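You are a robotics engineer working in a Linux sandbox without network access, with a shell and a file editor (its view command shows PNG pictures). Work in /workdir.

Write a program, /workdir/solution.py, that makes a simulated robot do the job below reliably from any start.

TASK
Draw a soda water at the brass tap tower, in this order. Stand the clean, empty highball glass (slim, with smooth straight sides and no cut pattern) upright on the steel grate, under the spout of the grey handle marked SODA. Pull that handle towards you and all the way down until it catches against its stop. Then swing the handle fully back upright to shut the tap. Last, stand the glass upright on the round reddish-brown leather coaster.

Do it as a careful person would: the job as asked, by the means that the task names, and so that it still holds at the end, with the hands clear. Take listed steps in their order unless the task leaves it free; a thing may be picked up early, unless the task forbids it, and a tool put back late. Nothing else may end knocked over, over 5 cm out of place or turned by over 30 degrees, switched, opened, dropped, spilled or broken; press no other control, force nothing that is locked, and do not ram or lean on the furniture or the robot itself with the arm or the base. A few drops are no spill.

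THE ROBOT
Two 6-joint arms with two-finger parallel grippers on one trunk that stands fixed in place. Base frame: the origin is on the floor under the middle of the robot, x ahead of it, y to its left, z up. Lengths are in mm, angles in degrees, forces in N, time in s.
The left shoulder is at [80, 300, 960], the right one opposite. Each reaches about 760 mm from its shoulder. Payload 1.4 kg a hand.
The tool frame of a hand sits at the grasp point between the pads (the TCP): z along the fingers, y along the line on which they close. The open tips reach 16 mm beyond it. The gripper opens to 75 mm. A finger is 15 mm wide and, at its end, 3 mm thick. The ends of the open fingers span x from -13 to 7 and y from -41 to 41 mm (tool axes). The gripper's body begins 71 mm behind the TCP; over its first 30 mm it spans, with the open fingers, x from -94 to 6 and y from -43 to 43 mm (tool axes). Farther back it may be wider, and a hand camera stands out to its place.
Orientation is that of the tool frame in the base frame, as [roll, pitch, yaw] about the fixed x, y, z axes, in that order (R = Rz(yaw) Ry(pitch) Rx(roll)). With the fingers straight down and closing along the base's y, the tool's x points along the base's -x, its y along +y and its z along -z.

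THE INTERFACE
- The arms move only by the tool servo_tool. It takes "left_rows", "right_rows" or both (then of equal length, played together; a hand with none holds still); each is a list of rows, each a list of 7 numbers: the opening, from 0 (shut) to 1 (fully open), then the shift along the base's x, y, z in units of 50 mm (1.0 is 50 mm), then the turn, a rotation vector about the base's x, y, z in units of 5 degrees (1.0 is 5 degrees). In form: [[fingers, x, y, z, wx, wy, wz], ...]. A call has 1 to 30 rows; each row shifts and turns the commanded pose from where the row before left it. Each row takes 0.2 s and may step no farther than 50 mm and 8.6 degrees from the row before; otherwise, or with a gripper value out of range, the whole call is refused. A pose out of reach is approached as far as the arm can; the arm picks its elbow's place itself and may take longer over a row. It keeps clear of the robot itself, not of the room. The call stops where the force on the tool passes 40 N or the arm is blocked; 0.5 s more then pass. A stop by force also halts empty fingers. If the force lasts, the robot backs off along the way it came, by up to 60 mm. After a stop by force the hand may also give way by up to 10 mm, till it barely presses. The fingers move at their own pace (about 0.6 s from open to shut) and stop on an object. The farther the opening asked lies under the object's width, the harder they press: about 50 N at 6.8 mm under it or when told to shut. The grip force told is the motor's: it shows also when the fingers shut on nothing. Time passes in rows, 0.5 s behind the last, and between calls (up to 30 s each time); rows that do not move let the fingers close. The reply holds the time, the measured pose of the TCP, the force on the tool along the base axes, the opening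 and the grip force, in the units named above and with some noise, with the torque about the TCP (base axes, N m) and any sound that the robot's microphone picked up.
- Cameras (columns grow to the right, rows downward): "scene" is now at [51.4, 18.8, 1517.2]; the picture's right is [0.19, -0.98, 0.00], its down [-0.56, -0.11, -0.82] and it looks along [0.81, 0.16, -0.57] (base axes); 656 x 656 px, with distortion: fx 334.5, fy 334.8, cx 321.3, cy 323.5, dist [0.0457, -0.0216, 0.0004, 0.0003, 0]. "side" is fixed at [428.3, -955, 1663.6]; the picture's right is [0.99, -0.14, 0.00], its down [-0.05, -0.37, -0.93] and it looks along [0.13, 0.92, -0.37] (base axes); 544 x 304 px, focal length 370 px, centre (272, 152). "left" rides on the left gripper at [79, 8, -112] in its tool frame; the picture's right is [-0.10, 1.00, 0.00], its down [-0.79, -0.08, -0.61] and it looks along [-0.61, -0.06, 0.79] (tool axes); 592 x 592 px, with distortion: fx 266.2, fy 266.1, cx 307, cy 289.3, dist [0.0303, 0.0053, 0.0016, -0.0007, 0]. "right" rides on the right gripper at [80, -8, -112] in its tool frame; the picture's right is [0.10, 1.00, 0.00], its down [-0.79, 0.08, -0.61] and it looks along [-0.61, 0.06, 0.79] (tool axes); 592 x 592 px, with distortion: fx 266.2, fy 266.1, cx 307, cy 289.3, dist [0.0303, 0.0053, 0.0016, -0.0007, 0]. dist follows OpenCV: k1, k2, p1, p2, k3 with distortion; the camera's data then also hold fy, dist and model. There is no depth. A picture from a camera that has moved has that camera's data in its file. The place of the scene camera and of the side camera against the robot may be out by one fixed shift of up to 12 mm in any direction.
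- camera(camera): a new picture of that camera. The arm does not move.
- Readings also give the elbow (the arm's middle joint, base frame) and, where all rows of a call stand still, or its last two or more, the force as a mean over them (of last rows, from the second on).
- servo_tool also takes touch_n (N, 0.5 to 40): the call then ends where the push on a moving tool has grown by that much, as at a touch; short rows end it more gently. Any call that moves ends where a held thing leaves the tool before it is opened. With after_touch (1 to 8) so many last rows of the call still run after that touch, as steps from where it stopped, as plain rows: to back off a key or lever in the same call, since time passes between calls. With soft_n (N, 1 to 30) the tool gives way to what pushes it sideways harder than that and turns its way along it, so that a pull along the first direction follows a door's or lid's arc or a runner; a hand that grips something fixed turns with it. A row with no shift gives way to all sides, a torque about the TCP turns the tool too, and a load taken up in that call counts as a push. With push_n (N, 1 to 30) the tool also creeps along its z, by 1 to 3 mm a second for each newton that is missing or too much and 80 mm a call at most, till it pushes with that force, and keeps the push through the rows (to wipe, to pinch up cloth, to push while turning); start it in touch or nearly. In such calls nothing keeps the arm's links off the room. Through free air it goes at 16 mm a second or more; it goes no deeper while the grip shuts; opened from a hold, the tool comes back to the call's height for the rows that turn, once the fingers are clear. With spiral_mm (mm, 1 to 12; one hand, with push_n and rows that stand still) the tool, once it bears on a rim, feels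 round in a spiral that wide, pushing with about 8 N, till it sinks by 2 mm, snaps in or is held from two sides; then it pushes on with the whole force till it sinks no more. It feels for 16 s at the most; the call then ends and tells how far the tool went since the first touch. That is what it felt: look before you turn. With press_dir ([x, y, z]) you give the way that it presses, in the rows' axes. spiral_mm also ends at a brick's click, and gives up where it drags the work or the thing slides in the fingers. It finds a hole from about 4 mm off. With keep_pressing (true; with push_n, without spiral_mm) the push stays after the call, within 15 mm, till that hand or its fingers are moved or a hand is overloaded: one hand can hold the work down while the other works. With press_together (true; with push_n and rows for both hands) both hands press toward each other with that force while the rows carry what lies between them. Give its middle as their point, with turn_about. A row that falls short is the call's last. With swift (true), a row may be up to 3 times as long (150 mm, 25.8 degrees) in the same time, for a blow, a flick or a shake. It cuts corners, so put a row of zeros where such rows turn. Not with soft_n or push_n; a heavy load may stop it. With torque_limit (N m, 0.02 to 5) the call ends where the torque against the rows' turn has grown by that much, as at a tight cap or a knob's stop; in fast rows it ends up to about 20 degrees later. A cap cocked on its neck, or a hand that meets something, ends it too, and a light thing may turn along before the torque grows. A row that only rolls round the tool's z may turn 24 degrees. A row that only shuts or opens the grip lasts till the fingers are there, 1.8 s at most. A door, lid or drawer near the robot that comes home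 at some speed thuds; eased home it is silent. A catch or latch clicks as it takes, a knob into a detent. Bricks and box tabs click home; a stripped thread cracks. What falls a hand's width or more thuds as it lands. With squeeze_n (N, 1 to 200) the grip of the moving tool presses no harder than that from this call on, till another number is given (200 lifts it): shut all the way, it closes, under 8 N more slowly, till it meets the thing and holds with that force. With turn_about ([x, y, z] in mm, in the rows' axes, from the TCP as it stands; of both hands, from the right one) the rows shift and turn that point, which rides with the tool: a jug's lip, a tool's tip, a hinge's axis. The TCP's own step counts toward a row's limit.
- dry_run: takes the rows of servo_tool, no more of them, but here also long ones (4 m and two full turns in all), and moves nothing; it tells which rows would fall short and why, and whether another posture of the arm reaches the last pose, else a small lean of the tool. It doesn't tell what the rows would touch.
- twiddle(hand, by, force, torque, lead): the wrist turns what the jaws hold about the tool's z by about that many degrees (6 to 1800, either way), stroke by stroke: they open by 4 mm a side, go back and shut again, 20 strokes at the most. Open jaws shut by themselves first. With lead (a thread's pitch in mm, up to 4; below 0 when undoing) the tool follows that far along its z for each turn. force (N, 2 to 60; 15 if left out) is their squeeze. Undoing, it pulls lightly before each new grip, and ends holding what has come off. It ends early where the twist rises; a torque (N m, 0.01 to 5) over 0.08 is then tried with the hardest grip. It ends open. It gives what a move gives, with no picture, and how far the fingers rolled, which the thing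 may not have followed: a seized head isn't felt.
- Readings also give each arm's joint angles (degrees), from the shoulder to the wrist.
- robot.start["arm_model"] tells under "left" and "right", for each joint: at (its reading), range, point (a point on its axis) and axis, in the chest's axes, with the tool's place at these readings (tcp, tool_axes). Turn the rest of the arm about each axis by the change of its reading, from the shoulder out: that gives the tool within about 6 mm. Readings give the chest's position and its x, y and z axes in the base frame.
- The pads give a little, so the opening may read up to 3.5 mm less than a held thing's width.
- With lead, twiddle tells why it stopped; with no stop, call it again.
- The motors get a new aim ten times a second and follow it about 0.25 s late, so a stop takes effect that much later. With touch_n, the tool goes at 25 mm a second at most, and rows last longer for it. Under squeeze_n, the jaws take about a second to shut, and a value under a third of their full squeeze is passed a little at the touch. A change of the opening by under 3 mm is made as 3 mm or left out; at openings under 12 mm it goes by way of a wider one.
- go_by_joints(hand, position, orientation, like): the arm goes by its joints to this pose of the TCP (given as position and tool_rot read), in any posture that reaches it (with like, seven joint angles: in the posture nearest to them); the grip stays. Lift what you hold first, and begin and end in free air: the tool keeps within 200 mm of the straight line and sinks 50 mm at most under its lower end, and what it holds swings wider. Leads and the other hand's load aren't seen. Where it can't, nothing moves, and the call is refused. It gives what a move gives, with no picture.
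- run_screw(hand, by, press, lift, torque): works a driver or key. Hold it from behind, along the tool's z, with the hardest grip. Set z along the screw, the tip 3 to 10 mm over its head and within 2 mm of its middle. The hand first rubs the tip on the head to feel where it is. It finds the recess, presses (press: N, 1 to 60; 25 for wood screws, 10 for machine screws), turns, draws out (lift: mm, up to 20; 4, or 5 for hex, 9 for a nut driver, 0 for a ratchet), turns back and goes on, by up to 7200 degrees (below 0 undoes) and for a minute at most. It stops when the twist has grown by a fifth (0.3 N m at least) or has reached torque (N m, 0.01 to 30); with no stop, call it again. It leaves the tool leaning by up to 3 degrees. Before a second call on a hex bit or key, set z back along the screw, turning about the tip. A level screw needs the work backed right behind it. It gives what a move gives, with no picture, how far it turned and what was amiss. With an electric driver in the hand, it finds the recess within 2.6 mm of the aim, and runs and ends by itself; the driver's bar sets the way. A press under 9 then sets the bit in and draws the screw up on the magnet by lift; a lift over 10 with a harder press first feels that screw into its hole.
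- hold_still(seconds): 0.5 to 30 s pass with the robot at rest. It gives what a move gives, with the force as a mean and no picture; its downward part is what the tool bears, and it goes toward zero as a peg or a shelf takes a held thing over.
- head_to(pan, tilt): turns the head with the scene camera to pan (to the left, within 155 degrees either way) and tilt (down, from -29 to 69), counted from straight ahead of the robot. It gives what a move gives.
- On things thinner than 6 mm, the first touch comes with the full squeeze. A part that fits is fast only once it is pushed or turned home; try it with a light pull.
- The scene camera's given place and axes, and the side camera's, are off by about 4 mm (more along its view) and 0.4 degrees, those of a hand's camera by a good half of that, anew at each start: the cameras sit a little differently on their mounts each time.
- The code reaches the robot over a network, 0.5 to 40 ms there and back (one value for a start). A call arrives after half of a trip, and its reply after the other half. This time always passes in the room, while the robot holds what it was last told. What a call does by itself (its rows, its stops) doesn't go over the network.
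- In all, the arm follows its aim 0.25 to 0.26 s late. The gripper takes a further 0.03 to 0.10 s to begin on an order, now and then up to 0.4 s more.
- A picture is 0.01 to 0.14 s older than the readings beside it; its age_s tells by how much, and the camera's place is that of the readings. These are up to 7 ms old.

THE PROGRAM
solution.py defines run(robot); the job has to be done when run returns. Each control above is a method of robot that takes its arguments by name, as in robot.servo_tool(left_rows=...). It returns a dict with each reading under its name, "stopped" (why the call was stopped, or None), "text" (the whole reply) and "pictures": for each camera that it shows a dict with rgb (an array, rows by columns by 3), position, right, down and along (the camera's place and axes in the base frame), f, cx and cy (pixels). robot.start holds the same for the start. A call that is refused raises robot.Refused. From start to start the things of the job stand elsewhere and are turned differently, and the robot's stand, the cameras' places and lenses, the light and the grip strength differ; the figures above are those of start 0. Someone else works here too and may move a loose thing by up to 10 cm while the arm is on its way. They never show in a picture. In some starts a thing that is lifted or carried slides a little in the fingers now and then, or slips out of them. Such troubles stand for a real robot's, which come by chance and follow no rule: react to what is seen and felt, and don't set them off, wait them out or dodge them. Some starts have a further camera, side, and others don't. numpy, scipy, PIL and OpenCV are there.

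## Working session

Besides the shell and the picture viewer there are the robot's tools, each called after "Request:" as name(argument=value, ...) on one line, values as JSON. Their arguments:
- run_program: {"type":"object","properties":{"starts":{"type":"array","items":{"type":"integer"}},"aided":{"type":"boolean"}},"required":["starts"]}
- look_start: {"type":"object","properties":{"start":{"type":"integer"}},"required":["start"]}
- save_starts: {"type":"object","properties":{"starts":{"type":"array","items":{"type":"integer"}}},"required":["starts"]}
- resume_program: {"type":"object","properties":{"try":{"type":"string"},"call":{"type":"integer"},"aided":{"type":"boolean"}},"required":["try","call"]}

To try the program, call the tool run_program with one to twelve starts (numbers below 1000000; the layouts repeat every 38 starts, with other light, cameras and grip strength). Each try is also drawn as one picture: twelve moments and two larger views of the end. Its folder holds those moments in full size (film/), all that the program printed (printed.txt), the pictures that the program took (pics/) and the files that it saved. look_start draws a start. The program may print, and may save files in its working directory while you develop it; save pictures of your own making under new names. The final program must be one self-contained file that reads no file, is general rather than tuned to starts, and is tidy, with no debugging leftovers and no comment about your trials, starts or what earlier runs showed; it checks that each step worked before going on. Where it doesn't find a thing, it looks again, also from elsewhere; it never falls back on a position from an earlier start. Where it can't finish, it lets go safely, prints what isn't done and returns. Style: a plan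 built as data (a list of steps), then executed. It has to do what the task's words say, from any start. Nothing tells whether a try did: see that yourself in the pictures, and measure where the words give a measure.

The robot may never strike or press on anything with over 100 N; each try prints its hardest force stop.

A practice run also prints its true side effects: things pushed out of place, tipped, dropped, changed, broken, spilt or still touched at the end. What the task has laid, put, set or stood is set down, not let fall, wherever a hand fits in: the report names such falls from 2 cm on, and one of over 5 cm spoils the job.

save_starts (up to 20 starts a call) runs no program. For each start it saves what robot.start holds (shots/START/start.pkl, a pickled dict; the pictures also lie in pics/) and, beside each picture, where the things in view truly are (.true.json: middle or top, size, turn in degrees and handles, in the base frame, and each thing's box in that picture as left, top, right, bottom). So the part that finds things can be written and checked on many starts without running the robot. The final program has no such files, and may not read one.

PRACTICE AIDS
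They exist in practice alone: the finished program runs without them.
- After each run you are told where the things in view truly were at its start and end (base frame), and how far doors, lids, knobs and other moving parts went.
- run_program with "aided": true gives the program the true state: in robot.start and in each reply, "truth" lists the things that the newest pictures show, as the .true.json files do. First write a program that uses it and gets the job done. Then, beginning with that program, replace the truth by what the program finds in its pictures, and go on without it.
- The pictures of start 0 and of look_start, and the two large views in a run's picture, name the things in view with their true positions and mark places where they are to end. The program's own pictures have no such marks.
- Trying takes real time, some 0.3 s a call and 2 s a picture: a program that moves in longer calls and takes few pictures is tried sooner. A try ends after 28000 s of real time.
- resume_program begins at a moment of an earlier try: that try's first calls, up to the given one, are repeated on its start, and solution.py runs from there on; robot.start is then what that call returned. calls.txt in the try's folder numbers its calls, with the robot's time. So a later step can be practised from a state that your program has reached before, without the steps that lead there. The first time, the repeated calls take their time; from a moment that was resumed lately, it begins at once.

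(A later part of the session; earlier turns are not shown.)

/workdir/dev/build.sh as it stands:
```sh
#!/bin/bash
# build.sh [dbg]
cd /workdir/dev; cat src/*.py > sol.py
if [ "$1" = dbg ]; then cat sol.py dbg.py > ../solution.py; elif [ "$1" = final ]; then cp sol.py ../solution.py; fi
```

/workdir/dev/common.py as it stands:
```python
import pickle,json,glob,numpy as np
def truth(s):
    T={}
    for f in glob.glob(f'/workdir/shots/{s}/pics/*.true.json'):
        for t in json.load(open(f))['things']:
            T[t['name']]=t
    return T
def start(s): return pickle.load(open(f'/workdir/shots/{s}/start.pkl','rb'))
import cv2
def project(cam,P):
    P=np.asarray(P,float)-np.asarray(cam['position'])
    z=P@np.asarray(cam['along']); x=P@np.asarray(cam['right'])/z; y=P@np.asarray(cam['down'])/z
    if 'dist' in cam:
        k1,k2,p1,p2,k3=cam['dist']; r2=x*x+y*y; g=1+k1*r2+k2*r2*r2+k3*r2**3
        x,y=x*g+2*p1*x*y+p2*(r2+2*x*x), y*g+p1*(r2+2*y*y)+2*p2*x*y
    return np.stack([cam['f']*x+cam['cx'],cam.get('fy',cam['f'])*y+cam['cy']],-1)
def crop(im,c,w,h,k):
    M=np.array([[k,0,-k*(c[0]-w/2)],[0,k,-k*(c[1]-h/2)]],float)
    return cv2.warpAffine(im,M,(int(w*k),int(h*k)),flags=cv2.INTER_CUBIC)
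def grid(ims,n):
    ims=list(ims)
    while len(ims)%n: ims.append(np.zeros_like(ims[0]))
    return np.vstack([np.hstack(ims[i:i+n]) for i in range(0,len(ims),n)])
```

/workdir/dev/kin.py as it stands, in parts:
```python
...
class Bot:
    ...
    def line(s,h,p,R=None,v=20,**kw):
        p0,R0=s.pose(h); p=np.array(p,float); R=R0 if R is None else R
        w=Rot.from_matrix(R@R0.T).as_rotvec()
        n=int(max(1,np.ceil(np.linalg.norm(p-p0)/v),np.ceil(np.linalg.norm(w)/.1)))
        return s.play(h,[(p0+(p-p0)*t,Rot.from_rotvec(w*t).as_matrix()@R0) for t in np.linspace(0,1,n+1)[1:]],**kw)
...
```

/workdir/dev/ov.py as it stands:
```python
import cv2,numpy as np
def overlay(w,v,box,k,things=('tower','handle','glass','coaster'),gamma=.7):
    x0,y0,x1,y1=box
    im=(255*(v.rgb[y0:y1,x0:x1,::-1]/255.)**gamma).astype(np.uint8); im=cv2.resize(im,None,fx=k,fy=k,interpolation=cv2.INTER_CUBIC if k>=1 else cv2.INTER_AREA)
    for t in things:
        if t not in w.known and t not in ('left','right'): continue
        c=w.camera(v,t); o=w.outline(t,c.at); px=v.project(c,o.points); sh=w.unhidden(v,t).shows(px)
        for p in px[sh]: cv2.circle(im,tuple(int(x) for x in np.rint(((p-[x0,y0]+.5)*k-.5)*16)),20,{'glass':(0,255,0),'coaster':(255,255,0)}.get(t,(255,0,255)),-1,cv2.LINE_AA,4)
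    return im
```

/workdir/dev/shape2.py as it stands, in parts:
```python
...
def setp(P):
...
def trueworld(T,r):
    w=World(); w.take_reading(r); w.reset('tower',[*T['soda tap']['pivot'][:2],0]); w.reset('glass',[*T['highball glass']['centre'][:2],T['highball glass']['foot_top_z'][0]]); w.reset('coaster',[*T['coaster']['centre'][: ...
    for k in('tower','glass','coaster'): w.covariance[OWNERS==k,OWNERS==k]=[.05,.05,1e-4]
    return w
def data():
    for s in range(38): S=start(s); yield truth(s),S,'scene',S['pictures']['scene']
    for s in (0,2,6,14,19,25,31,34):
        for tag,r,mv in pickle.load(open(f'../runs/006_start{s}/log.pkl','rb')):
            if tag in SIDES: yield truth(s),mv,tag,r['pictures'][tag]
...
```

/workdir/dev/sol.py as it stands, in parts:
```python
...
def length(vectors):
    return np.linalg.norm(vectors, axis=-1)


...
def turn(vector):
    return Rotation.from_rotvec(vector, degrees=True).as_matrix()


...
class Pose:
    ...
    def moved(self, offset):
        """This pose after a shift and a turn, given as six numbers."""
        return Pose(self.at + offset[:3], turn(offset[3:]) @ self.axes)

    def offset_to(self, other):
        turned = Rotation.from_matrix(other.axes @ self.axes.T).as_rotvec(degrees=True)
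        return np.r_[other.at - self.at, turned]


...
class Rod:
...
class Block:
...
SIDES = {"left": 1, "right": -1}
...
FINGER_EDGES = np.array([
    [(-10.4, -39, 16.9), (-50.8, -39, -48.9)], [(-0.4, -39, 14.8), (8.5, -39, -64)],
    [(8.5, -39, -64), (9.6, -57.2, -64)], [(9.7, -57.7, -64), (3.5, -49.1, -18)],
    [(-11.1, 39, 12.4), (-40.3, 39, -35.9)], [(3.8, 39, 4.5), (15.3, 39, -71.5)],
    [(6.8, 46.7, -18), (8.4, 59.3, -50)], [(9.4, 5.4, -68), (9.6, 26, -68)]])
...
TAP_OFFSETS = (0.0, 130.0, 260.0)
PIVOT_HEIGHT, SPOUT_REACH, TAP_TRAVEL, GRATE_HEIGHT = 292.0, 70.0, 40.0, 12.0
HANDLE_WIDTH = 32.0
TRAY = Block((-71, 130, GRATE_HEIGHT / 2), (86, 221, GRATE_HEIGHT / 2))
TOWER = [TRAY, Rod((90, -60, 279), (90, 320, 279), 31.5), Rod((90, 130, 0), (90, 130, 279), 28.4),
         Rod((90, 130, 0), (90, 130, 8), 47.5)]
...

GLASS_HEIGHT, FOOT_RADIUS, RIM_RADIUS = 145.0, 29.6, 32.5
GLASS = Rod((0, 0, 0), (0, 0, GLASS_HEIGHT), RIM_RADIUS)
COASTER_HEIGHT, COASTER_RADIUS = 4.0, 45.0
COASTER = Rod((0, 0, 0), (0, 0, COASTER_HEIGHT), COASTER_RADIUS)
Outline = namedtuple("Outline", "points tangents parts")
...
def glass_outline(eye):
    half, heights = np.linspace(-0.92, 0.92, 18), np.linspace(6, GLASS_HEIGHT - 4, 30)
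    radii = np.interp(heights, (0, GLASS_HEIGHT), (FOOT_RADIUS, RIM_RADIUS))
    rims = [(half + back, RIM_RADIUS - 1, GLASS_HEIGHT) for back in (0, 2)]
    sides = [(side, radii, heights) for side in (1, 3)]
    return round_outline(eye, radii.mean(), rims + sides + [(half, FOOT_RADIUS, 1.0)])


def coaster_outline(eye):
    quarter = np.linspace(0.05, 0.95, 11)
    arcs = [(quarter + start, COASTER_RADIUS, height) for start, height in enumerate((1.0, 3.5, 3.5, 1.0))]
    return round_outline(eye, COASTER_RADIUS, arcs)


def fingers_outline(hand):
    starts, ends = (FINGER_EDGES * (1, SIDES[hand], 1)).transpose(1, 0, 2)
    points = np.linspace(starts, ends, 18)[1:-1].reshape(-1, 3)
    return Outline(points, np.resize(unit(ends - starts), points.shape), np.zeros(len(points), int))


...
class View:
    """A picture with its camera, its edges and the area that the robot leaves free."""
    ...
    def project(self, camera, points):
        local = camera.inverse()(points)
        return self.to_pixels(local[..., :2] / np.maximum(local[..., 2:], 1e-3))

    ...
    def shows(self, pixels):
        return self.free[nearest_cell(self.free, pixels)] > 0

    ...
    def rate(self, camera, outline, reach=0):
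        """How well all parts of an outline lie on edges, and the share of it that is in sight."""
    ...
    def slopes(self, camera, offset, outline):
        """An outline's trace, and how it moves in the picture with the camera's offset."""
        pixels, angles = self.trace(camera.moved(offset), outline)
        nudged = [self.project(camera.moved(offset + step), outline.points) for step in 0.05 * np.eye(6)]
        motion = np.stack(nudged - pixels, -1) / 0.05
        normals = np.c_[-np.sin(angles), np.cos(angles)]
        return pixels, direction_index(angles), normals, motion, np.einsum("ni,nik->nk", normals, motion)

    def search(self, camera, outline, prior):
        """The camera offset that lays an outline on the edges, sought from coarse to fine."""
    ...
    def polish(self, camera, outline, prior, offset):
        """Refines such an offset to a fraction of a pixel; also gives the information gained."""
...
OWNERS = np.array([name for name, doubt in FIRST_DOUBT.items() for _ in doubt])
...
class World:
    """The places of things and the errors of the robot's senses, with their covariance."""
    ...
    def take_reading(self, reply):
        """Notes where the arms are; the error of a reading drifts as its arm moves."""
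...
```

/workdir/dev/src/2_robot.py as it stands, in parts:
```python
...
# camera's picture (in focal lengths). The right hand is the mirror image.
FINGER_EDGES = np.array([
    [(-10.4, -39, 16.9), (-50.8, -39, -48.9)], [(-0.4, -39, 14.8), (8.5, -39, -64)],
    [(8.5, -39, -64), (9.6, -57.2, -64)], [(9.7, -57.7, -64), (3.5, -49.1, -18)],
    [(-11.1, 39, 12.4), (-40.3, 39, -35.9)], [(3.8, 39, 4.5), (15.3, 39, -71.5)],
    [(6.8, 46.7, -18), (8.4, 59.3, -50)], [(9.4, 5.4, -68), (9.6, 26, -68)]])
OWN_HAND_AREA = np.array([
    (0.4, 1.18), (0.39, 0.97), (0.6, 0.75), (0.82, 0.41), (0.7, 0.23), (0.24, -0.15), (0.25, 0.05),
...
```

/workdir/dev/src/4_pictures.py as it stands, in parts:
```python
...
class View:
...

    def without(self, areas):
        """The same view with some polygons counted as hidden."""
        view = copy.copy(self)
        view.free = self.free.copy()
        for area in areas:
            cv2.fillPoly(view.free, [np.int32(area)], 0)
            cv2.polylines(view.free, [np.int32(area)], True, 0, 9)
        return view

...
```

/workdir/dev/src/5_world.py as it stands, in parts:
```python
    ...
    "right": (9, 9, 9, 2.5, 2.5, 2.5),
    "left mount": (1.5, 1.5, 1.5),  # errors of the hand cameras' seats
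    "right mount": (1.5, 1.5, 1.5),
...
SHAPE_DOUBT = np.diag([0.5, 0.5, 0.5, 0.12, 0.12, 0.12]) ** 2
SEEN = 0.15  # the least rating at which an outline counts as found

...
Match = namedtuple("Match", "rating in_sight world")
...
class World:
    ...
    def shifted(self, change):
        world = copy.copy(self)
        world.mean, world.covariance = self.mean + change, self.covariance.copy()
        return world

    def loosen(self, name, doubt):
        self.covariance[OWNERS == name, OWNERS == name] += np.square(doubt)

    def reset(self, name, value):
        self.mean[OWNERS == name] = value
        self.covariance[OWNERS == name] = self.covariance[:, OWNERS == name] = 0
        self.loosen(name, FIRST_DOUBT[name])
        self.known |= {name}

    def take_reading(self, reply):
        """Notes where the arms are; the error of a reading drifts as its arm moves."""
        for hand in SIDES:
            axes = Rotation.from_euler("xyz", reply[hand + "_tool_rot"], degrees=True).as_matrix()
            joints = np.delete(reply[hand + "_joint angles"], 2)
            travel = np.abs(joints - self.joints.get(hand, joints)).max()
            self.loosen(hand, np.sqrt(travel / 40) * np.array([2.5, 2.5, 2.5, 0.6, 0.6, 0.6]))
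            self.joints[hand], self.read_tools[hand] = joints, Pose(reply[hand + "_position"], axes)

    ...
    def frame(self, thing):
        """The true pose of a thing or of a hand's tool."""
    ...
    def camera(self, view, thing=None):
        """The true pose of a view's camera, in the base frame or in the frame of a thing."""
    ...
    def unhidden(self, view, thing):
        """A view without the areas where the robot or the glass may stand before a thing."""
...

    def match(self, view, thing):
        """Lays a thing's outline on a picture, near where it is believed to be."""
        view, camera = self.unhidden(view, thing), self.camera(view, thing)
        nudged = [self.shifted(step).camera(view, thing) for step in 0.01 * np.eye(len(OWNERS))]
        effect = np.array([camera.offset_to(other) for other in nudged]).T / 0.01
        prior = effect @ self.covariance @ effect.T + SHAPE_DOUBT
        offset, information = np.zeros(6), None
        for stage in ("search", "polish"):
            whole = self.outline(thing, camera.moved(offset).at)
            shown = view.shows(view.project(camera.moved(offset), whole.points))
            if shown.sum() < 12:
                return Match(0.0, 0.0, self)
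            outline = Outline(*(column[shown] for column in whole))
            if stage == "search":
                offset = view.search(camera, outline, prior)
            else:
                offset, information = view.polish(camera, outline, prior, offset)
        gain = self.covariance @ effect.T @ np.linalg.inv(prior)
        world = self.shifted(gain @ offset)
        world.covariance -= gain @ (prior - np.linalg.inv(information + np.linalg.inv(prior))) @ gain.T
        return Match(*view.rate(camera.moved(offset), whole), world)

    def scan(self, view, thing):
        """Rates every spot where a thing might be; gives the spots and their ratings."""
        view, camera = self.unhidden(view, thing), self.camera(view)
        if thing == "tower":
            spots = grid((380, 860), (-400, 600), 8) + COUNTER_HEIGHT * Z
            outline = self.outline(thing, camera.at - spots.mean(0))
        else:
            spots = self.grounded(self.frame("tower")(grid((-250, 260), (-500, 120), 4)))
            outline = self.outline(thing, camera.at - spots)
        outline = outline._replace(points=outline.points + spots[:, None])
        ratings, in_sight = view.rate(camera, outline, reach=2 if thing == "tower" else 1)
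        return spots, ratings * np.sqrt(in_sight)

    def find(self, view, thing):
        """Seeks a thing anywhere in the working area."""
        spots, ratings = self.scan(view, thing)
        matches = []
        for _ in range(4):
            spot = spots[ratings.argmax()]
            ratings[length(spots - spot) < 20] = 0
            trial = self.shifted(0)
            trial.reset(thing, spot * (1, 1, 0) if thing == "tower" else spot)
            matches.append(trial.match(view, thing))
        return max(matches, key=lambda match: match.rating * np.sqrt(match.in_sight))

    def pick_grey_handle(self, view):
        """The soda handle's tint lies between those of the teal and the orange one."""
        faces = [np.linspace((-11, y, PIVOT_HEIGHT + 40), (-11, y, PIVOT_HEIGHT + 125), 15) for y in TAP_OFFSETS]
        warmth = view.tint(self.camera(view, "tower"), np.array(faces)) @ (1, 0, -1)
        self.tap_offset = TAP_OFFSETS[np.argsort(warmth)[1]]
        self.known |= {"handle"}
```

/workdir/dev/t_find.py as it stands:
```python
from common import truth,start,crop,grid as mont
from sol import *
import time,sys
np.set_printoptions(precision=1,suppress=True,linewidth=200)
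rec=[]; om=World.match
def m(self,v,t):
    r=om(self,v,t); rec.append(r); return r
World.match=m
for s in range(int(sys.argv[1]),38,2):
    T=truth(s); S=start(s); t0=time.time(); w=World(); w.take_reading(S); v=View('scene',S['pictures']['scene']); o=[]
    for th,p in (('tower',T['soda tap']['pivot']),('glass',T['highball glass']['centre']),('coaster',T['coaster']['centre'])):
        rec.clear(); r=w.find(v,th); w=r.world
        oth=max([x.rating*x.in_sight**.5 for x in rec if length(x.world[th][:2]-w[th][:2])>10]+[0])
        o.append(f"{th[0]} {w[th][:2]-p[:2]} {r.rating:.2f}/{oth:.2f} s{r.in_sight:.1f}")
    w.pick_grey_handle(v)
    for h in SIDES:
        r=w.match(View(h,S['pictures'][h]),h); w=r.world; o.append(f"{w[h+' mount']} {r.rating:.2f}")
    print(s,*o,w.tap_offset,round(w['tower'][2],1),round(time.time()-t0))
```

```bash
cd /workdir/dev && tail -1 shape2.out && python - <<'EOF'
from shape2 import *
P,W=pickle.load(open('shape2.pkl','rb')); setp(P); ims=[]
for i,(T,r,name,pic) in enumerate(data()):
    if i in (39,42,54,58,71,96):
        v=View(name,pic); w=trueworld(T,r); w.mean[OWNERS==name]=W[i]
        ims.append(overlay(w,v,(60,40,540,440),1.3)[::-1,::-1])
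cv2.imwrite('m.png',mont(ims,3))
EOF
```

```text
{'hx': 10.65, 'hy': 15.85, 'hh': 54.65, 'hz': 83.92, 'hr': 5.04, 'bx': 89.34, 'bz': 280.68, 'br': 32.19, 'bh': 189.13, 'cr': 29.8, 'fr': 44.48, 'fh': 10.79, 'tx0': -155.88, 'tx1': 14.78, 'tw': 218.84, 'sr': 6.52, 'sz': 283.52, 'sb': -29.78, 'sx': -64.52, 'st': 225.48, 'gf': 29.78, 'gr': 32.51, 'gw': 0.53, 'gh': 146.9, 'gb': 26.6, 'gz': 0.9, 'kr': 45.7, 'k0': 4.16, 'k1': 4.9} [34.6 41.7 29.4] [35.  21.1 19.7] [ 0.  25.8 26.6 26.8 27.2 27.4 27.6 28. ]
```

View /workdir/dev/m.png

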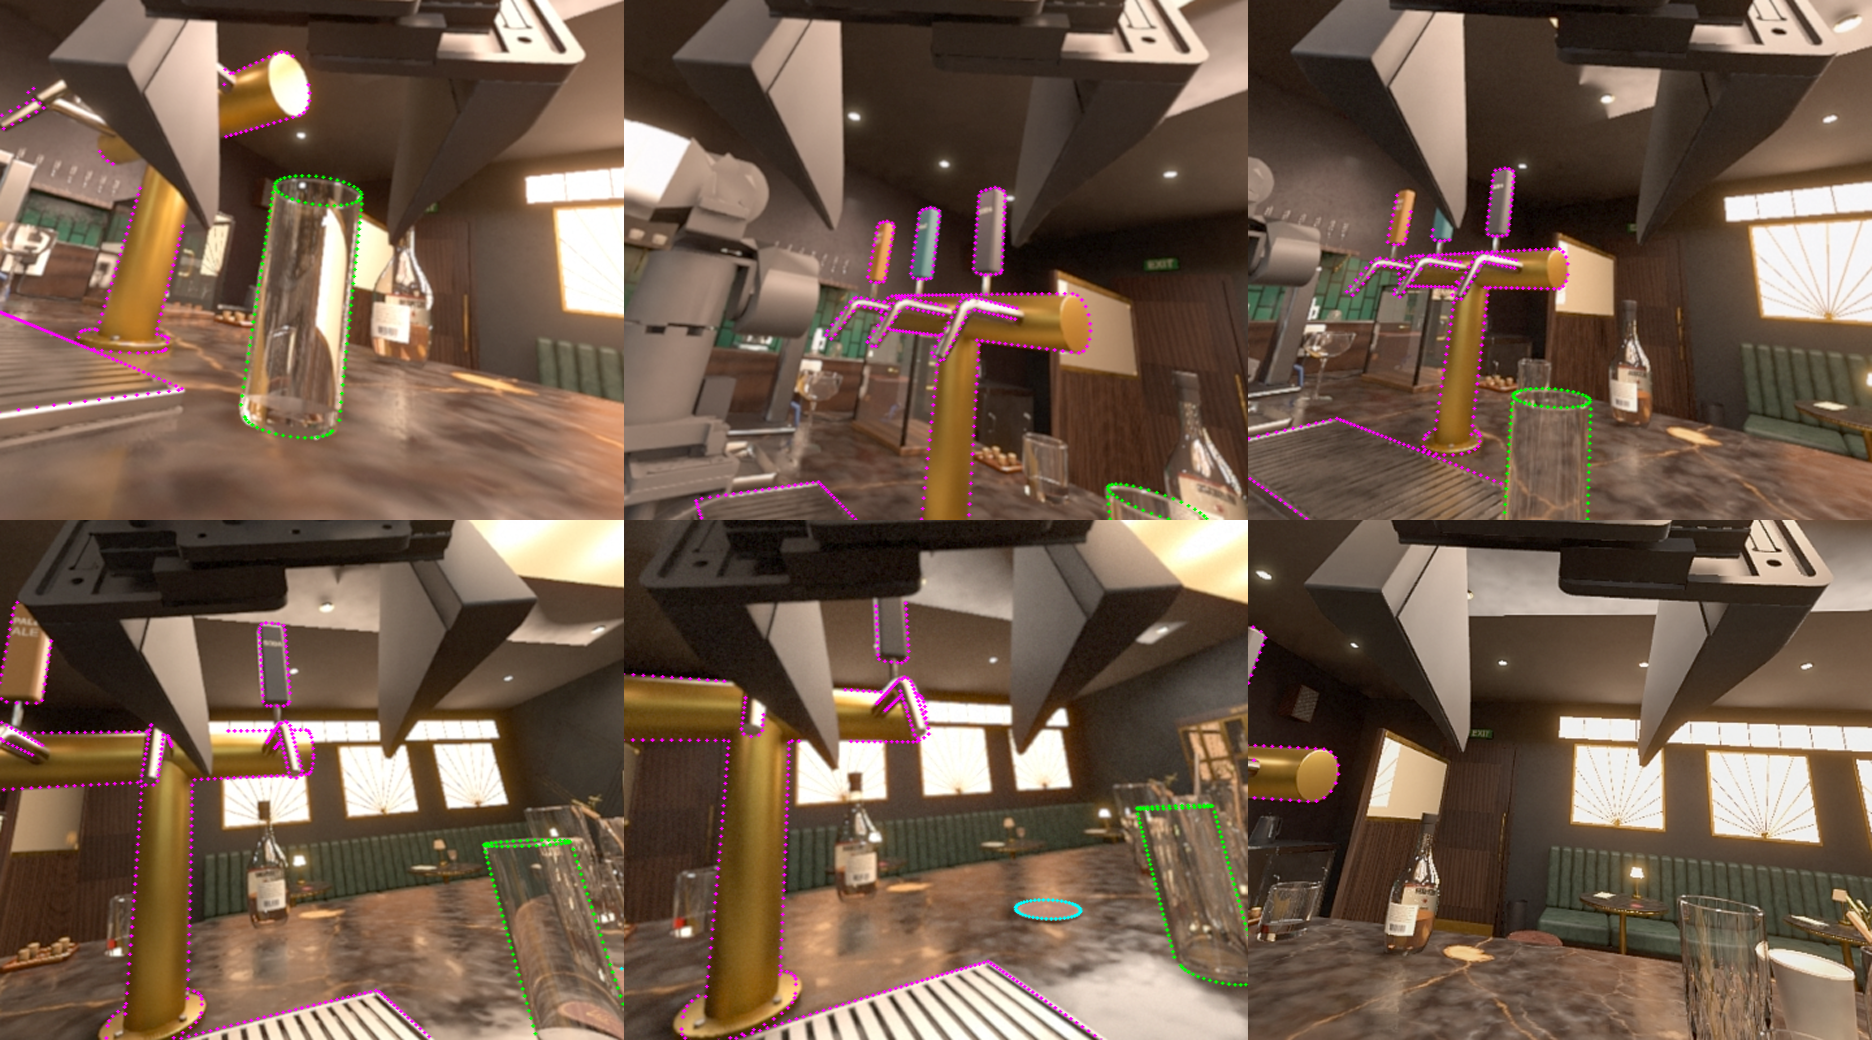

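```bash
cd /workdir/dev && cat > t_tray.py <<'EOF'
from shape2 import *
P,W=pickle.load(open('shape2.pkl','rb')); P.update(hx=11,hy=16,hh=55,hz=82,hr=5.3,bx=90,bz=278.5,br=32,bh=189.5,cr=30,fr=50,fh=5,gh=145,gb=27.5,gz=.5,k0=2.5,k1=3.5,kr=45.5); setp(P); sol.TOWER=sol.TOWER[1:4]
acc={};n={}
xs,ys=np.meshgrid(np.arange(-190,160,.5),np.arange(-110,200,.5),indexing='ij'); G=np.stack([xs,ys,12+0*xs],-1)[::-1,::-1]
for i,(T,r,name,pic) in enumerate(data()):
    if i<38 and i%3: continue
    if i>=38 and (i%2 or not 1030<pic['position'][2]): continue
    v=View(name,pic); w=trueworld(T,r)
    if i in W: w.mean[OWNERS==name]=W[i]; w.covariance[OWNERS==name,OWNERS==name]=np.array([3,3,3,.4,.4,.4])**2
    for t in('tower','coaster','glass'): m=w.match(v,t); w=m.world if m.rating>.15 else w
    px=v.project(w.camera(v,'tower'),G); ok=w.unhidden(v,'tower').shows(px)[...,None]
    im=cv2.remap(v.rgb[...,::-1].copy(),*np.float32(np.moveaxis(px,-1,0)),cv2.INTER_LINEAR)
    acc[name]=acc.get(name,0)+im*ok.astype(float); n[name]=n.get(name,1e-6)+ok
ims=[]
for k in acc:
    im=(255*(acc[k]/n[k]/255)**.8).astype(np.uint8)
    for x in (-160,-150,10,20): cv2.line(im,(480,int((160-x)*2)-1),(500,int((160-x)*2)-1),(0,255,0))
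    for y in (-90,-80): cv2.line(im,(int((200-y)*2)-1,440),(int((200-y)*2)-1,460),(0,255,0))
    cv2.putText(im,k,(5,20),0,.7,(0,255,0)); ims.append(im)
cv2.imwrite('m.png',mont(ims,3))
EOF
time python t_tray.py
```

```text
real	0m34.147s
user	0m34.040s
sys	0m0.632s
```

View /workdir/dev/m.png

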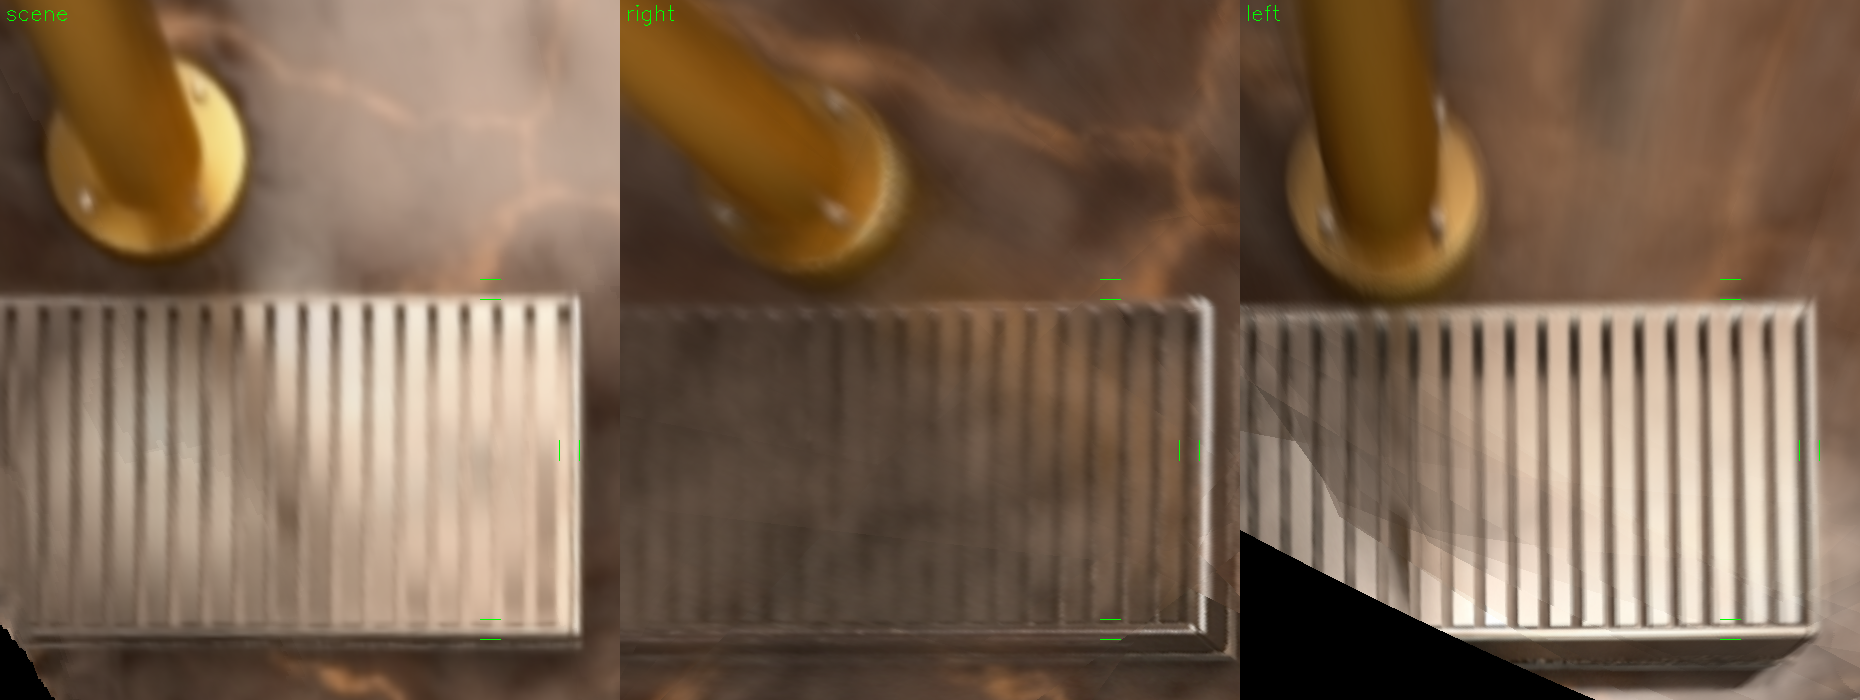

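```bash
cd /workdir/dev && python - <<'EOF'
s=open('src/3_things.py').read()
a=s.index("TRAY = Block"); b=s.index("GLASS_HEIGHT, FOOT")
s=s[:a]+'''TRAY = Block((-74, 130, GRATE_HEIGHT / 2), (86, 220, GRATE_HEIGHT / 2))
TOWER = [Block((-73.5, 130, 10.5), (84, 219.5, 0.2)),  # the tray's rim
         Rod((90, -59.5, 278.5), (90, 319.5, 278.5), 32),  # crossbar
         Rod((90, 130, 0), (90, 130, 278.5), 30),  # column
         Rod((90, 130, 4), (90, 130, 7), 49)]  # flange
SPOUTS = [rod for y in TAP_OFFSETS for rod in
          (Rod((60, y, 279), (-38, y, 279), 8), Rod((-36, y, 279), (-69, y, 223), 8))]
COUNTER = Block((140, 0, -200), (400, 1500, 200))
CROWDED_END = Block((150, -810, 130), (280, 310, 130))
SURROUNDINGS = SPOUTS + [TRAY, COUNTER, CROWDED_END]

'''+s[b:]
s=s.replace("55), 6)","55), 5.3)").replace("RIM_RADIUS - 1, GLASS_HEIGHT","RIM_RADIUS - 0.6, GLASS_HEIGHT").replace("(half, FOOT_RADIUS, 1.0)","(half, FOOT_RADIUS - 1.5, 0.3)").replace("(1.0, 3.5, 3.5, 1.0)","(2.0, 3.5, 3.5, 2.0)").replace("4.0, 45.0","4.0, 45.5")
open('src/3_things.py','w').write(s)
EOF
./build.sh; cat > t_fing.py <<'EOF'
from common import truth,start,pickle,grid as mont
import sol
from sol import *
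np.set_printoptions(precision=1,suppress=True,linewidth=200)
prof={h:[] for h in SIDES}; M={h:[] for h in SIDES}
for s in range(0,38):
    S=start(s); w=World(); w.take_reading(S)
    for h in SIDES:
        v=View(h,S['pictures'][h]); m=w.match(v,h); c=m.world.camera(v,h); M[h].append([*m.world[h+' mount'],m.rating*10])
        px,lay,n,_,ac=v.slopes(c,np.zeros(6),fingers_outline(h)); st=np.arange(-5,5.1,.5); L=px[:,None]+n[:,None]*st[:,None]*SIDES[h]
        prof[h].append(map_coordinates(v.edges,np.broadcast_arrays(lay[:,None],L[...,1],L[...,0]),order=1))
for h in SIDES:
    p=np.mean(prof[h],0).reshape(16,len(FINGER_EDGES),-1); print(h,np.mean(M[h],0),np.std(M[h],0))
    for e in range(p.shape[1]): print(e,st[p[:,e].argmax(1)],p[:,e].max(1).mean().round(2))
EOF
python t_fing.py
```

```text
left [-1.1  0.5 -1.1  2.8] [1.6 1.3 2.1 0.2]
0 [-1.5 -1.5 -2.  -2.5 -2.5 -3.  -3.  -2.5 -3.  -3.  -3.  -3.  -3.5 -3.5 -3.5 -4. ] 0.42
1 [ 1.5  1.   1.   1.   1.   1.   0.5  0.5  0.5  0.5  0.   0.   0.  -0.5 -0.5  3. ] 0.48
2 [-5.  -3.5 -3.  -3.5 -3.5 -3.5 -3.5 -4.  -4.  -4.  -4.5 -4.5 -4.5 -4.5 -5.  -5. ] 0.36
3 [-2.5 -4.  -3.5 -3.5 -3.  -2.5 -2.5 -2.  -2.  -1.5 -1.  -1.  -0.5 -0.5  0.   0. ] 0.34
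4 [0.  0.  0.5 1.  1.  0.5 0.5 0.5 0.5 0.5 0.5 0.5 0.  0.  0.  0. ] 0.31
5 [-0.5  0.   0.   0.   0.   0.   0.  -0.5 -1.  -1.  -1.  -0.5 -0.5 -0.5  0.   0. ] 0.42
6 [0.  0.  0.5 0.5 1.  1.  1.  1.  1.  1.  1.5 1.5 1.5 1.5 1.5 2. ] 0.29
7 [-0.5 -1.  -1.  -1.  -1.  -1.  -1.  -1.  -1.  -1.  -1.  -1.  -0.5 -0.5 -0.5 -0.5] 0.48
right [ 0.1 -0.5 -1.1  3. ] [1.2 1.2 1.7 0.2]
0 [-3.  -3.5 -4.  -4.  -4.  -4.5 -4.5 -4.5 -4.5 -4.5 -4.5 -5.  -5.  -5.  -5.  -5. ] 0.38
1 [5.  0.5 0.5 1.  0.5 0.5 1.  1.  1.  0.5 0.5 1.  0.5 1.  1.5 0. ] 0.3
2 [-3.  -3.  -3.  -3.5 -3.5 -3.5 -3.5 -4.  -4.  -4.  -4.  -4.5 -4.5 -4.5 -5.  -5. ] 0.36
3 [ 0.  -2.  -1.5 -1.5 -1.  -1.  -0.5 -0.5  0.   0.   0.5  0.5  1.   1.   1.5  1.5] 0.35
4 [-0.5 -0.5  0.   0.   0.   0.   0.   0.   0.  -0.5 -0.5 -0.5 -0.5 -0.5 -0.5 -1. ] 0.4
5 [-0.5 -0.5 -0.5  0.   0.   0.   0.   0.5  0.5  0.5  1.   1.   1.5  1.5 -2.  -1.5] 0.47
6 [-0.5 -0.5  0.   0.   0.   0.   0.   0.   0.   0.5  0.5  0.5  1.   1.   1.   1. ] 0.39
7 [ 0.  -0.5 -0.5 -0.5 -0.5 -0.5 -0.5 -0.5 -0.5 -0.5 -0.5 -0.5 -0.5 -0.5 -0.5 -0.5] 0.48
```

```bash
cd /workdir/dev && cat > t_fing.py <<'EOF'
from common import truth,start,pickle,grid as mont
import sol
from sol import *
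np.set_printoptions(precision=1,suppress=True,linewidth=200)
st=np.arange(-8,8.1,.25)
for it in range(4):
  prof=[]; M={h:[] for h in SIDES}
  for s in range(0,38):
    S=start(s); w=World(); w.take_reading(S)
    for h in SIDES:
        v=View(h,S['pictures'][h]); m=w.match(v,h); c=m.world.camera(v,h); M[h].append([*m.world[h+' mount'],m.rating*10])
        px,lay,n,mo,ac=v.slopes(c,np.zeros(6),fingers_outline(h)); L=px[:,None]+n[:,None]*st[:,None]*SIDES[h]
        prof.append(map_coordinates(v.edges,np.broadcast_arrays(lay[:,None],L[...,1],L[...,0]),order=1))
        if h=='left': g=-ac[:,:3].reshape(16,-1,3)
  p=np.mean(prof,0).reshape(16,len(FINGER_EDGES),-1); t=np.linspace(0,1,18)[1:-1]; r=[]
  for e in range(p.shape[1]):
      ab=max(itertools.product(range(4,61),repeat=2),key=lambda ab:p[np.arange(16),e,np.rint(ab[0]+(ab[1]-ab[0])*t).astype(int)].sum()); r+=list(st[list(ab)])
      for k,i in ((0,0),(1,-1)): FINGER_EDGES[e,k]+=st[ab[k]]*g[i,e]/np.sum(g[i,e]**2)
  mean=(np.mean(M['left'],0)[:3]+np.mean(M['right'],0)[:3]*[1,-1,1])/2; FINGER_EDGES-=mean
  print(np.array(r),[(np.mean(M[h],0),np.std(M[h],0)) for h in SIDES])
print([[tuple(round(float(x),1) for x in q) for q in e] for e in FINGER_EDGES])
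EOF
python t_fing.py & (sed -i 's/^    for h in SIDES:/    for h in ():/' t_find.py; python t_find.py 1); wait
```

```text
1 t [ 0.8 -3.8] 0.34/0.20 s0.9 g [ 0.3 -3. ] 0.26/0.17 s1.0 c [-1.4 -1.8] 0.44/0.21 s0.4 0.0 0.4 5
3 t [ 0.9 -9.7] 0.34/0.20 s0.9 g [ 0.3 -8.9] 0.29/0.16 s1.0 c [-6.9 -7.9] 0.41/0.38 s1.0 0.0 -0.2 4
5 t [-3.5 -2.6] 0.36/0.34 s0.9 g [-0.4 -1.4] 0.29/0.22 s1.0 c [-7.6 -2.2] 0.44/0.42 s1.0 0.0 0.2 4
7 t [2.  1.5] 0.36/0.20 s0.9 g [4.3 1. ] 0.36/0.34 s1.0 c [-1.   2.8] 0.44/0.42 s1.0 0.0 0.5 3
9 t [ -2.6 -10.8] 0.37/0.35 s0.9 g [-3.4 -7.8] 0.31/0.17 s1.0 c [ 18.8 308.8] 0.19/0.18 s1.0 0.0 -0.5 5
11 t [ -0.7 -17.6] 0.35/0.33 s0.9 g [ -2.3 -14.9] 0.28/0.18 s1.0 c [ -3.9 -15.9] 0.44/0.21 s0.5 0.0 -0.3 4
13 t [1.1 6.3] 0.35/0.33 s0.9 g [2.4 7.2] 0.35/0.18 s1.0 c [-3.6  4.5] 0.44/0.21 s0.3 0.0 0.5 4
15 t [-4.6 -1.6] 0.38/0.35 s0.9 g [-2.6 -2.4] 0.38/0.19 s1.0 c [-4.9 -2.7] 0.42/0.18 s1.0 0.0 0.1 4
17 t [  8.2 -16. ] 0.38/0.24 s0.9 g [  4. -13.] 0.27/0.17 s1.0 c [  5.3 -14.4] 0.43/0.20 s0.8 0.0 -0.1 4
19 t [  0.9 -16. ] 0.37/0.23 s0.9 g [ -1.6 -15.5] 0.23/0.18 s1.0 c [ -4.2 -14.7] 0.42/0.21 s1.0 0.0 0.1 4
21 t [-1.1 -6.2] 0.40/0.24 s0.9 g [-1.6 -7. ] 0.25/0.24 s1.0 c [-1.8 -6.4] 0.47/0.20 s1.0 0.0 0.1 5
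23 t [  1.7 -12.1] 0.37/0.36 s0.9 g [  0.3 -11.6] 0.35/0.18 s1.0 c [ -5.7 -11.4] 0.37/0.19 s1.0 0.0 -0.1 4
25 t [ 2.5 -3.8] 0.32/0.20 s0.7 g [ 1.6 -1.1] 0.21/0.12 s1.0 c [-0.6 -4.4] 0.33/0.26 s1.0 0.0 0.2 4
27 t [1.4 9.7] 0.36/0.35 s0.9 g [2.3 8.9] 0.37/0.19 s1.0 c [0.9 8.5] 0.32/0.18 s1.0 0.0 0.7 4
29 t [-1.2  0.5] 0.36/0.21 s0.9 g [-0.6  0.5] 0.35/0.19 s1.0 c [-2.1  2.4] 0.40/0.20 s1.0 0.0 0.4 4
31 t [  0.  -12.4] 0.38/0.22 s0.9 g [  0.8 -13.5] 0.33/0.18 s1.0 c [ -6.3 -11.4] 0.50/0.20 s1.0 0.0 -0.0 4
33 t [ 5.6 -7.1] 0.38/0.23 s0.9 g [ 3.9 -6. ] 0.19/0.17 s1.0 c [ 4.3 -4. ] 0.46/0.34 s0.6 0.0 0.2 4
35 t [5.2 1.3] 0.34/0.30 s0.8 g [8.1 1.6] 0.34/0.33 s1.0 c [ 4.2 -1. ] 0.37/0.22 s1.0 0.0 0.7 5
37 t [ 4.9 -8.7] 0.35/0.22 s0.9 g [ 3.9 -5.1] 0.22/0.17 s1.0 c [-1.  -5.8] 0.44/0.19 s1.0 0.0 -0.1 4
[-2.2 -5.   1.   0.  -3.  -5.  -3.5  1.   0.  -0.2  0.   0.2 -0.2  1.5 -0.8 -0.5] [(array([-1.1,  0.5, -1.1,  2.8]), array([1.6, 1.3, 2.1, 0.2])), (array([ 0.1, -0.5, -1.1,  3. ]), array([1.2, 1.2, 1.7, 0.2]))]
[-0.2  0.   0.  -0.2  0.  -0.5 -0.5 -0.2  0.2  0.   0.   0.2  0.2  0.2  0.   0. ] [(array([-0.7,  0.1,  0.1,  4. ]), array([1.7, 1.3, 2.2, 0.2])), (array([ 0.7,  0.1, -0.2,  4. ]), array([1.3, 1.2, 1.9, 0.4]))]
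[0.  0.2 0.2 0.  0.  0.  0.  0.  0.  0.  0.  0.2 0.  0.  0.  0. ] [(array([-0.7,  0. ,  0.1,  4.1]), array([1.7, 1.3, 2.2, 0.2])), (array([ 0.7,  0.1, -0.1,  4. ]), array([1.3, 1.2, 1.9, 0.4]))]
[ 0.   0.2  0.   0.   0.   0.  -0.2  0.   0.   0.   0.   0.   0.   0.   0.   0. ] [(array([-0.7,  0. ,  0.1,  4.1]), array([1.7, 1.3, 2.2, 0.2])), (array([ 0.8,  0.1, -0.2,  4. ]), array([1.3, 1.2, 1.9, 0.4]))]
[[(-10.3, -38.0, 18.3), (-50.9, -37.4, -47.4)], [(0.5, -39.9, 16.0), (9.0, -39.3, -62.8)], [(8.5, -39.4, -63.5), (9.2, -57.6, -64.1)], [(11.2, -58.8, -62.5), (3.8, -49.3, -16.9)], [(-10.6, 38.5, 13.6), (-39.8, 38.7, -34.7)], [(4.3, 38.6, 5.7), (15.7, 38.5, -70.3)], [(7.3, 46.3, -16.8), (8.5, 58.6, -49.0)], [(10.0, 5.0, -66.7), (10.2, 25.6, -66.7)]]
```

```bash
cd /workdir/dev && python - <<'EOF'
s=open('src/2_robot.py').read()
a=s.index("FINGER_EDGES = "); b=s.index("OWN_HAND_AREA =")
s=s[:a]+'''FINGER_EDGES = np.array([
    [(-10.3, -38.0, 18.3), (-50.9, -37.4, -47.4)], [(0.5, -39.9, 16.0), (9.0, -39.3, -62.8)],
    [(8.5, -39.4, -63.5), (9.2, -57.6, -64.1)], [(11.2, -58.8, -62.5), (3.8, -49.3, -16.9)],
    [(-10.6, 38.5, 13.6), (-39.8, 38.7, -34.7)], [(4.3, 38.6, 5.7), (15.7, 38.5, -70.3)],
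    [(7.3, 46.3, -16.8), (8.5, 58.6, -49.0)], [(10.0, 5.0, -66.7), (10.2, 25.6, -66.7)]])
'''+s[b:]
open('src/2_robot.py','w').write(s)
s=open('src/5_world.py').read()
s=s.replace("(1.5, 1.5, 1.5)","(2, 2, 2)")
a=s.index("    def match("); b=s.index("    def scan(")
s=s[:a]+'''    def match(self, view, thing, anew=False):
        """Lays a thing's outline on a picture, near where it is believed to be.

        With anew, the believed place is only where the search begins and counts for nothing.
        """
        view, camera = self.unhidden(view, thing), self.camera(view, thing)
        nudged = [self.shifted(step).camera(view, thing) for step in 0.01 * np.eye(len(OWNERS))]
        effect = np.array([camera.offset_to(other) for other in nudged]).T / 0.01
        world, offset = self.shifted(0), np.zeros(6)
        outline = view.visible_part(camera, self.outline(thing, camera.at))
        if len(outline.points) >= FEWEST_POINTS:
            offset = view.search(camera, outline, effect @ self.covariance @ effect.T + SHAPE_DOUBT)
        whole = self.outline(thing, camera.moved(offset).at)
        outline = view.visible_part(camera.moved(offset), whole)
        if len(outline.points) < FEWEST_POINTS:
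            return Match(0.0, 0.0, world)
        if anew:
            world.loosen(thing, (60, 60, 0))
        prior = effect @ world.covariance @ effect.T + SHAPE_DOUBT
        offset, information = view.polish(camera, outline, prior, offset)
        gain = world.covariance @ effect.T @ np.linalg.inv(prior)
        world.mean += gain @ offset
        world.covariance -= gain @ (prior - np.linalg.inv(information + np.linalg.inv(prior))) @ gain.T
        world.covariance = (world.covariance + world.covariance.T) / 2
        return Match(*view.rate(camera.moved(offset), whole), world)

'''+s[b:]
a=s.index("    def find("); b=s.index("    def pick_grey")
s=s[:a]+'''    def try_spot(self, views, thing, spot):
        """Supposes a thing to stand near a spot, and rates that by all the pictures."""
        world = self.shifted(0)
        world.reset(thing, spot * (1, 1, 0) if thing == "tower" else spot)
        matches = []
        for view in views:
            matches.append(world.match(view, thing, anew=not any(match.in_sight for match in matches)))
            if len(matches) == 1 or matches[-1].rating > SEEN:
                world = matches[-1].world
        in_sight = sum(match.in_sight for match in matches)
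        return Match(sum(match.rating * match.in_sight for match in matches) / (in_sight + 0.2), in_sight, world)

    def find(self, views, thing):
        """Seeks a thing anywhere in the working area; the first view proposes the spots."""
        spots, ratings = self.scan(views[0], thing)
        likely = [self.frame(thing).at] if thing in self.known else []
        while len(likely) < 5:
            likely.append(spots[ratings.argmax()])
            ratings[length(spots - likely[-1]) < 25] = 0
        return max((self.try_spot(views, thing, spot) for spot in likely), key=lambda match: match.rating)

'''+s[b:]
s=s.replace("SEEN = 0.15","FEWEST_POINTS = 12\nSEEN = 0.15")
open('src/5_world.py','w').write(s)
EOF
./build.sh; cat > t_rate.py <<'EOF'
from shape2 import *
_,W=pickle.load(open('shape2.pkl','rb')); rng=np.random.default_rng(0); out=[]
for i,(T,r,name,pic) in enumerate(data()):
    if i<38 or i%2!=int(sys.argv[1]): continue
    v=View(name,pic); w=trueworld(T,r); w.mean[OWNERS==name]=W[i]; w.covariance[OWNERS==name,OWNERS==name]=np.array([3,3,3,.6,.6,.6])**2
    w=w.match(v,'tower').world
    for t in('glass','coaster'):
        u=w.shifted(0); u.loosen(t,(4,4,0)); m=u.match(v,t)
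        if m.in_sight<.4: continue
        f=[]
        for k in range(6):
            u=w.shifted(0); u.reset(t,w[t]+turn(rng.uniform(0,360)*Z)@X*rng.uniform(25,100)); x=u.match(v,t)
            if x.in_sight>.4 and length(x.world[t]-w[t])>12: f.append(x.rating)
        out.append((t,i,length(w.camera(v,t).at),m.rating,m.in_sight,length(m.world[t]-w[t]),f))
pickle.dump(out,open(f'o{sys.argv[1]}.pkl','wb'))
EOF
export OMP_NUM_THREADS=1; python t_rate.py 0 & python t_rate.py 1; wait; python - <<'EOF'
import pickle,numpy as np
np.set_printoptions(precision=2,suppress=True,linewidth=220)
o=pickle.load(open('o0.pkl','rb'))+pickle.load(open('o1.pkl','rb'))
for t in('glass','coaster'):
  for a,b in((0,260),(260,400),(400,999)):
    s=[x for x in o if x[0]==t and a<x[2]<=b]
    if s: print(t,a,b,len(s),'true',np.percentile([x[3] for x in s],[0,10,25,50,90]),'false',np.percentile(sum([x[6] for x in s],[]),[50,75,90,97,100]),'err',np.percentile([x[5] for x in s],[50,90,100]))
EOF
```

```text
Traceback (most recent call last):
  File "/workdir/dev/t_rate.py", line 6, in <module>
    w=w.match(v,'tower').world
      ~~~~~~~^^^^^^^^^^^
  File "/workdir/dev/sol.py", line 594, in match
    outline = view.visible_part(camera, self.outline(thing, camera.at))
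              ^^^^^^^^^^^^^^^^^
AttributeError: 'View' object has no attribute 'visible_part'
Traceback (most recent call last):
  File "/workdir/dev/t_rate.py", line 6, in <module>
    w=w.match(v,'tower').world
      ~~~~~~~^^^^^^^^^^^
  File "/workdir/dev/sol.py", line 594, in match
    outline = view.visible_part(camera, self.outline(thing, camera.at))
              ^^^^^^^^^^^^^^^^^
AttributeError: 'View' object has no attribute 'visible_part'
Traceback (most recent call last):
  File "<stdin>", line 3, in <module>
FileNotFoundError: [Errno 2] No such file or directory: 'o0.pkl'
```

```bash
cd /workdir/dev && python - <<'EOF'
s=open('src/4_pictures.py').read()
s=s.replace('''    def without(self''','''    def visible_part(self, camera, outline):
        shown = self.shows(self.project(camera, outline.points))
        return Outline(*(column[shown] for column in outline))

    def without(self''')
open('src/4_pictures.py','w').write(s)
EOF
./build.sh; cat > t_rate2.py <<'EOF'
import pickle,numpy as np
np.set_printoptions(precision=2,suppress=True,linewidth=220)
o=pickle.load(open('o0.pkl','rb'))+pickle.load(open('o1.pkl','rb'))
for t in('glass','coaster'):
  for a,b in((0,260),(260,400),(400,999)):
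    s=[x for x in o if x[0]==t and a<x[2]<=b]
    if s: print(t,a,b,len(s),'true',np.percentile([x[3] for x in s],[0,10,25,50,90]),'false',np.percentile(sum([x[6] for x in s],[]),[50,75,90,97,100]),'err',np.percentile([x[5] for x in s],[50,90,100]))
print([(x[1],round(x[3],2)) for x in sorted(o,key=lambda x:x[3]) if x[0]=='glass' and x[2]<260])
EOF
export OMP_NUM_THREADS=1; python t_rate.py 0 & python t_rate.py 1; wait; python t_rate2.py | sed 's/np.float64//g'
```

```text
glass 0 260 17 true [0.27 0.3  0.32 0.34 0.37] false [0.11 0.13 0.16 0.2  0.3 ] err [2.38 3.68 4.06]
glass 260 400 32 true [0.16 0.23 0.24 0.29 0.33] false [0.1  0.14 0.19 0.23 0.36] err [ 2.3   5.61 11.13]
glass 400 999 22 true [0.18 0.21 0.23 0.24 0.35] false [0.1  0.14 0.18 0.25 0.33] err [2.28 4.55 5.79]
coaster 0 260 1 true [0.49 0.49 0.49 0.49 0.49] false [0.08 0.1  0.11 0.11 0.12] err [3.19 3.19 3.19]
coaster 260 400 2 true [0.44 0.44 0.45 0.45 0.46] false [0.14 0.18 0.18 0.24 0.26] err [2.39 2.53 2.56]
coaster 400 999 43 true [0.38 0.39 0.43 0.44 0.49] false [0.14 0.18 0.25 0.4  0.47] err [1.58 4.06 5.23]
[(92, (0.27)), (105, (0.29)), (53, (0.31)), (104, (0.31)), (79, (0.32)), (52, (0.32)), (117, (0.33)), (39, (0.34)), (40, (0.34)), (66, (0.34)), (78, (0.34)), (118, (0.35)), (65, (0.35)), (112, (0.35)), (91, (0.36)), (130, (0.39)), (131, (0.4))]
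```

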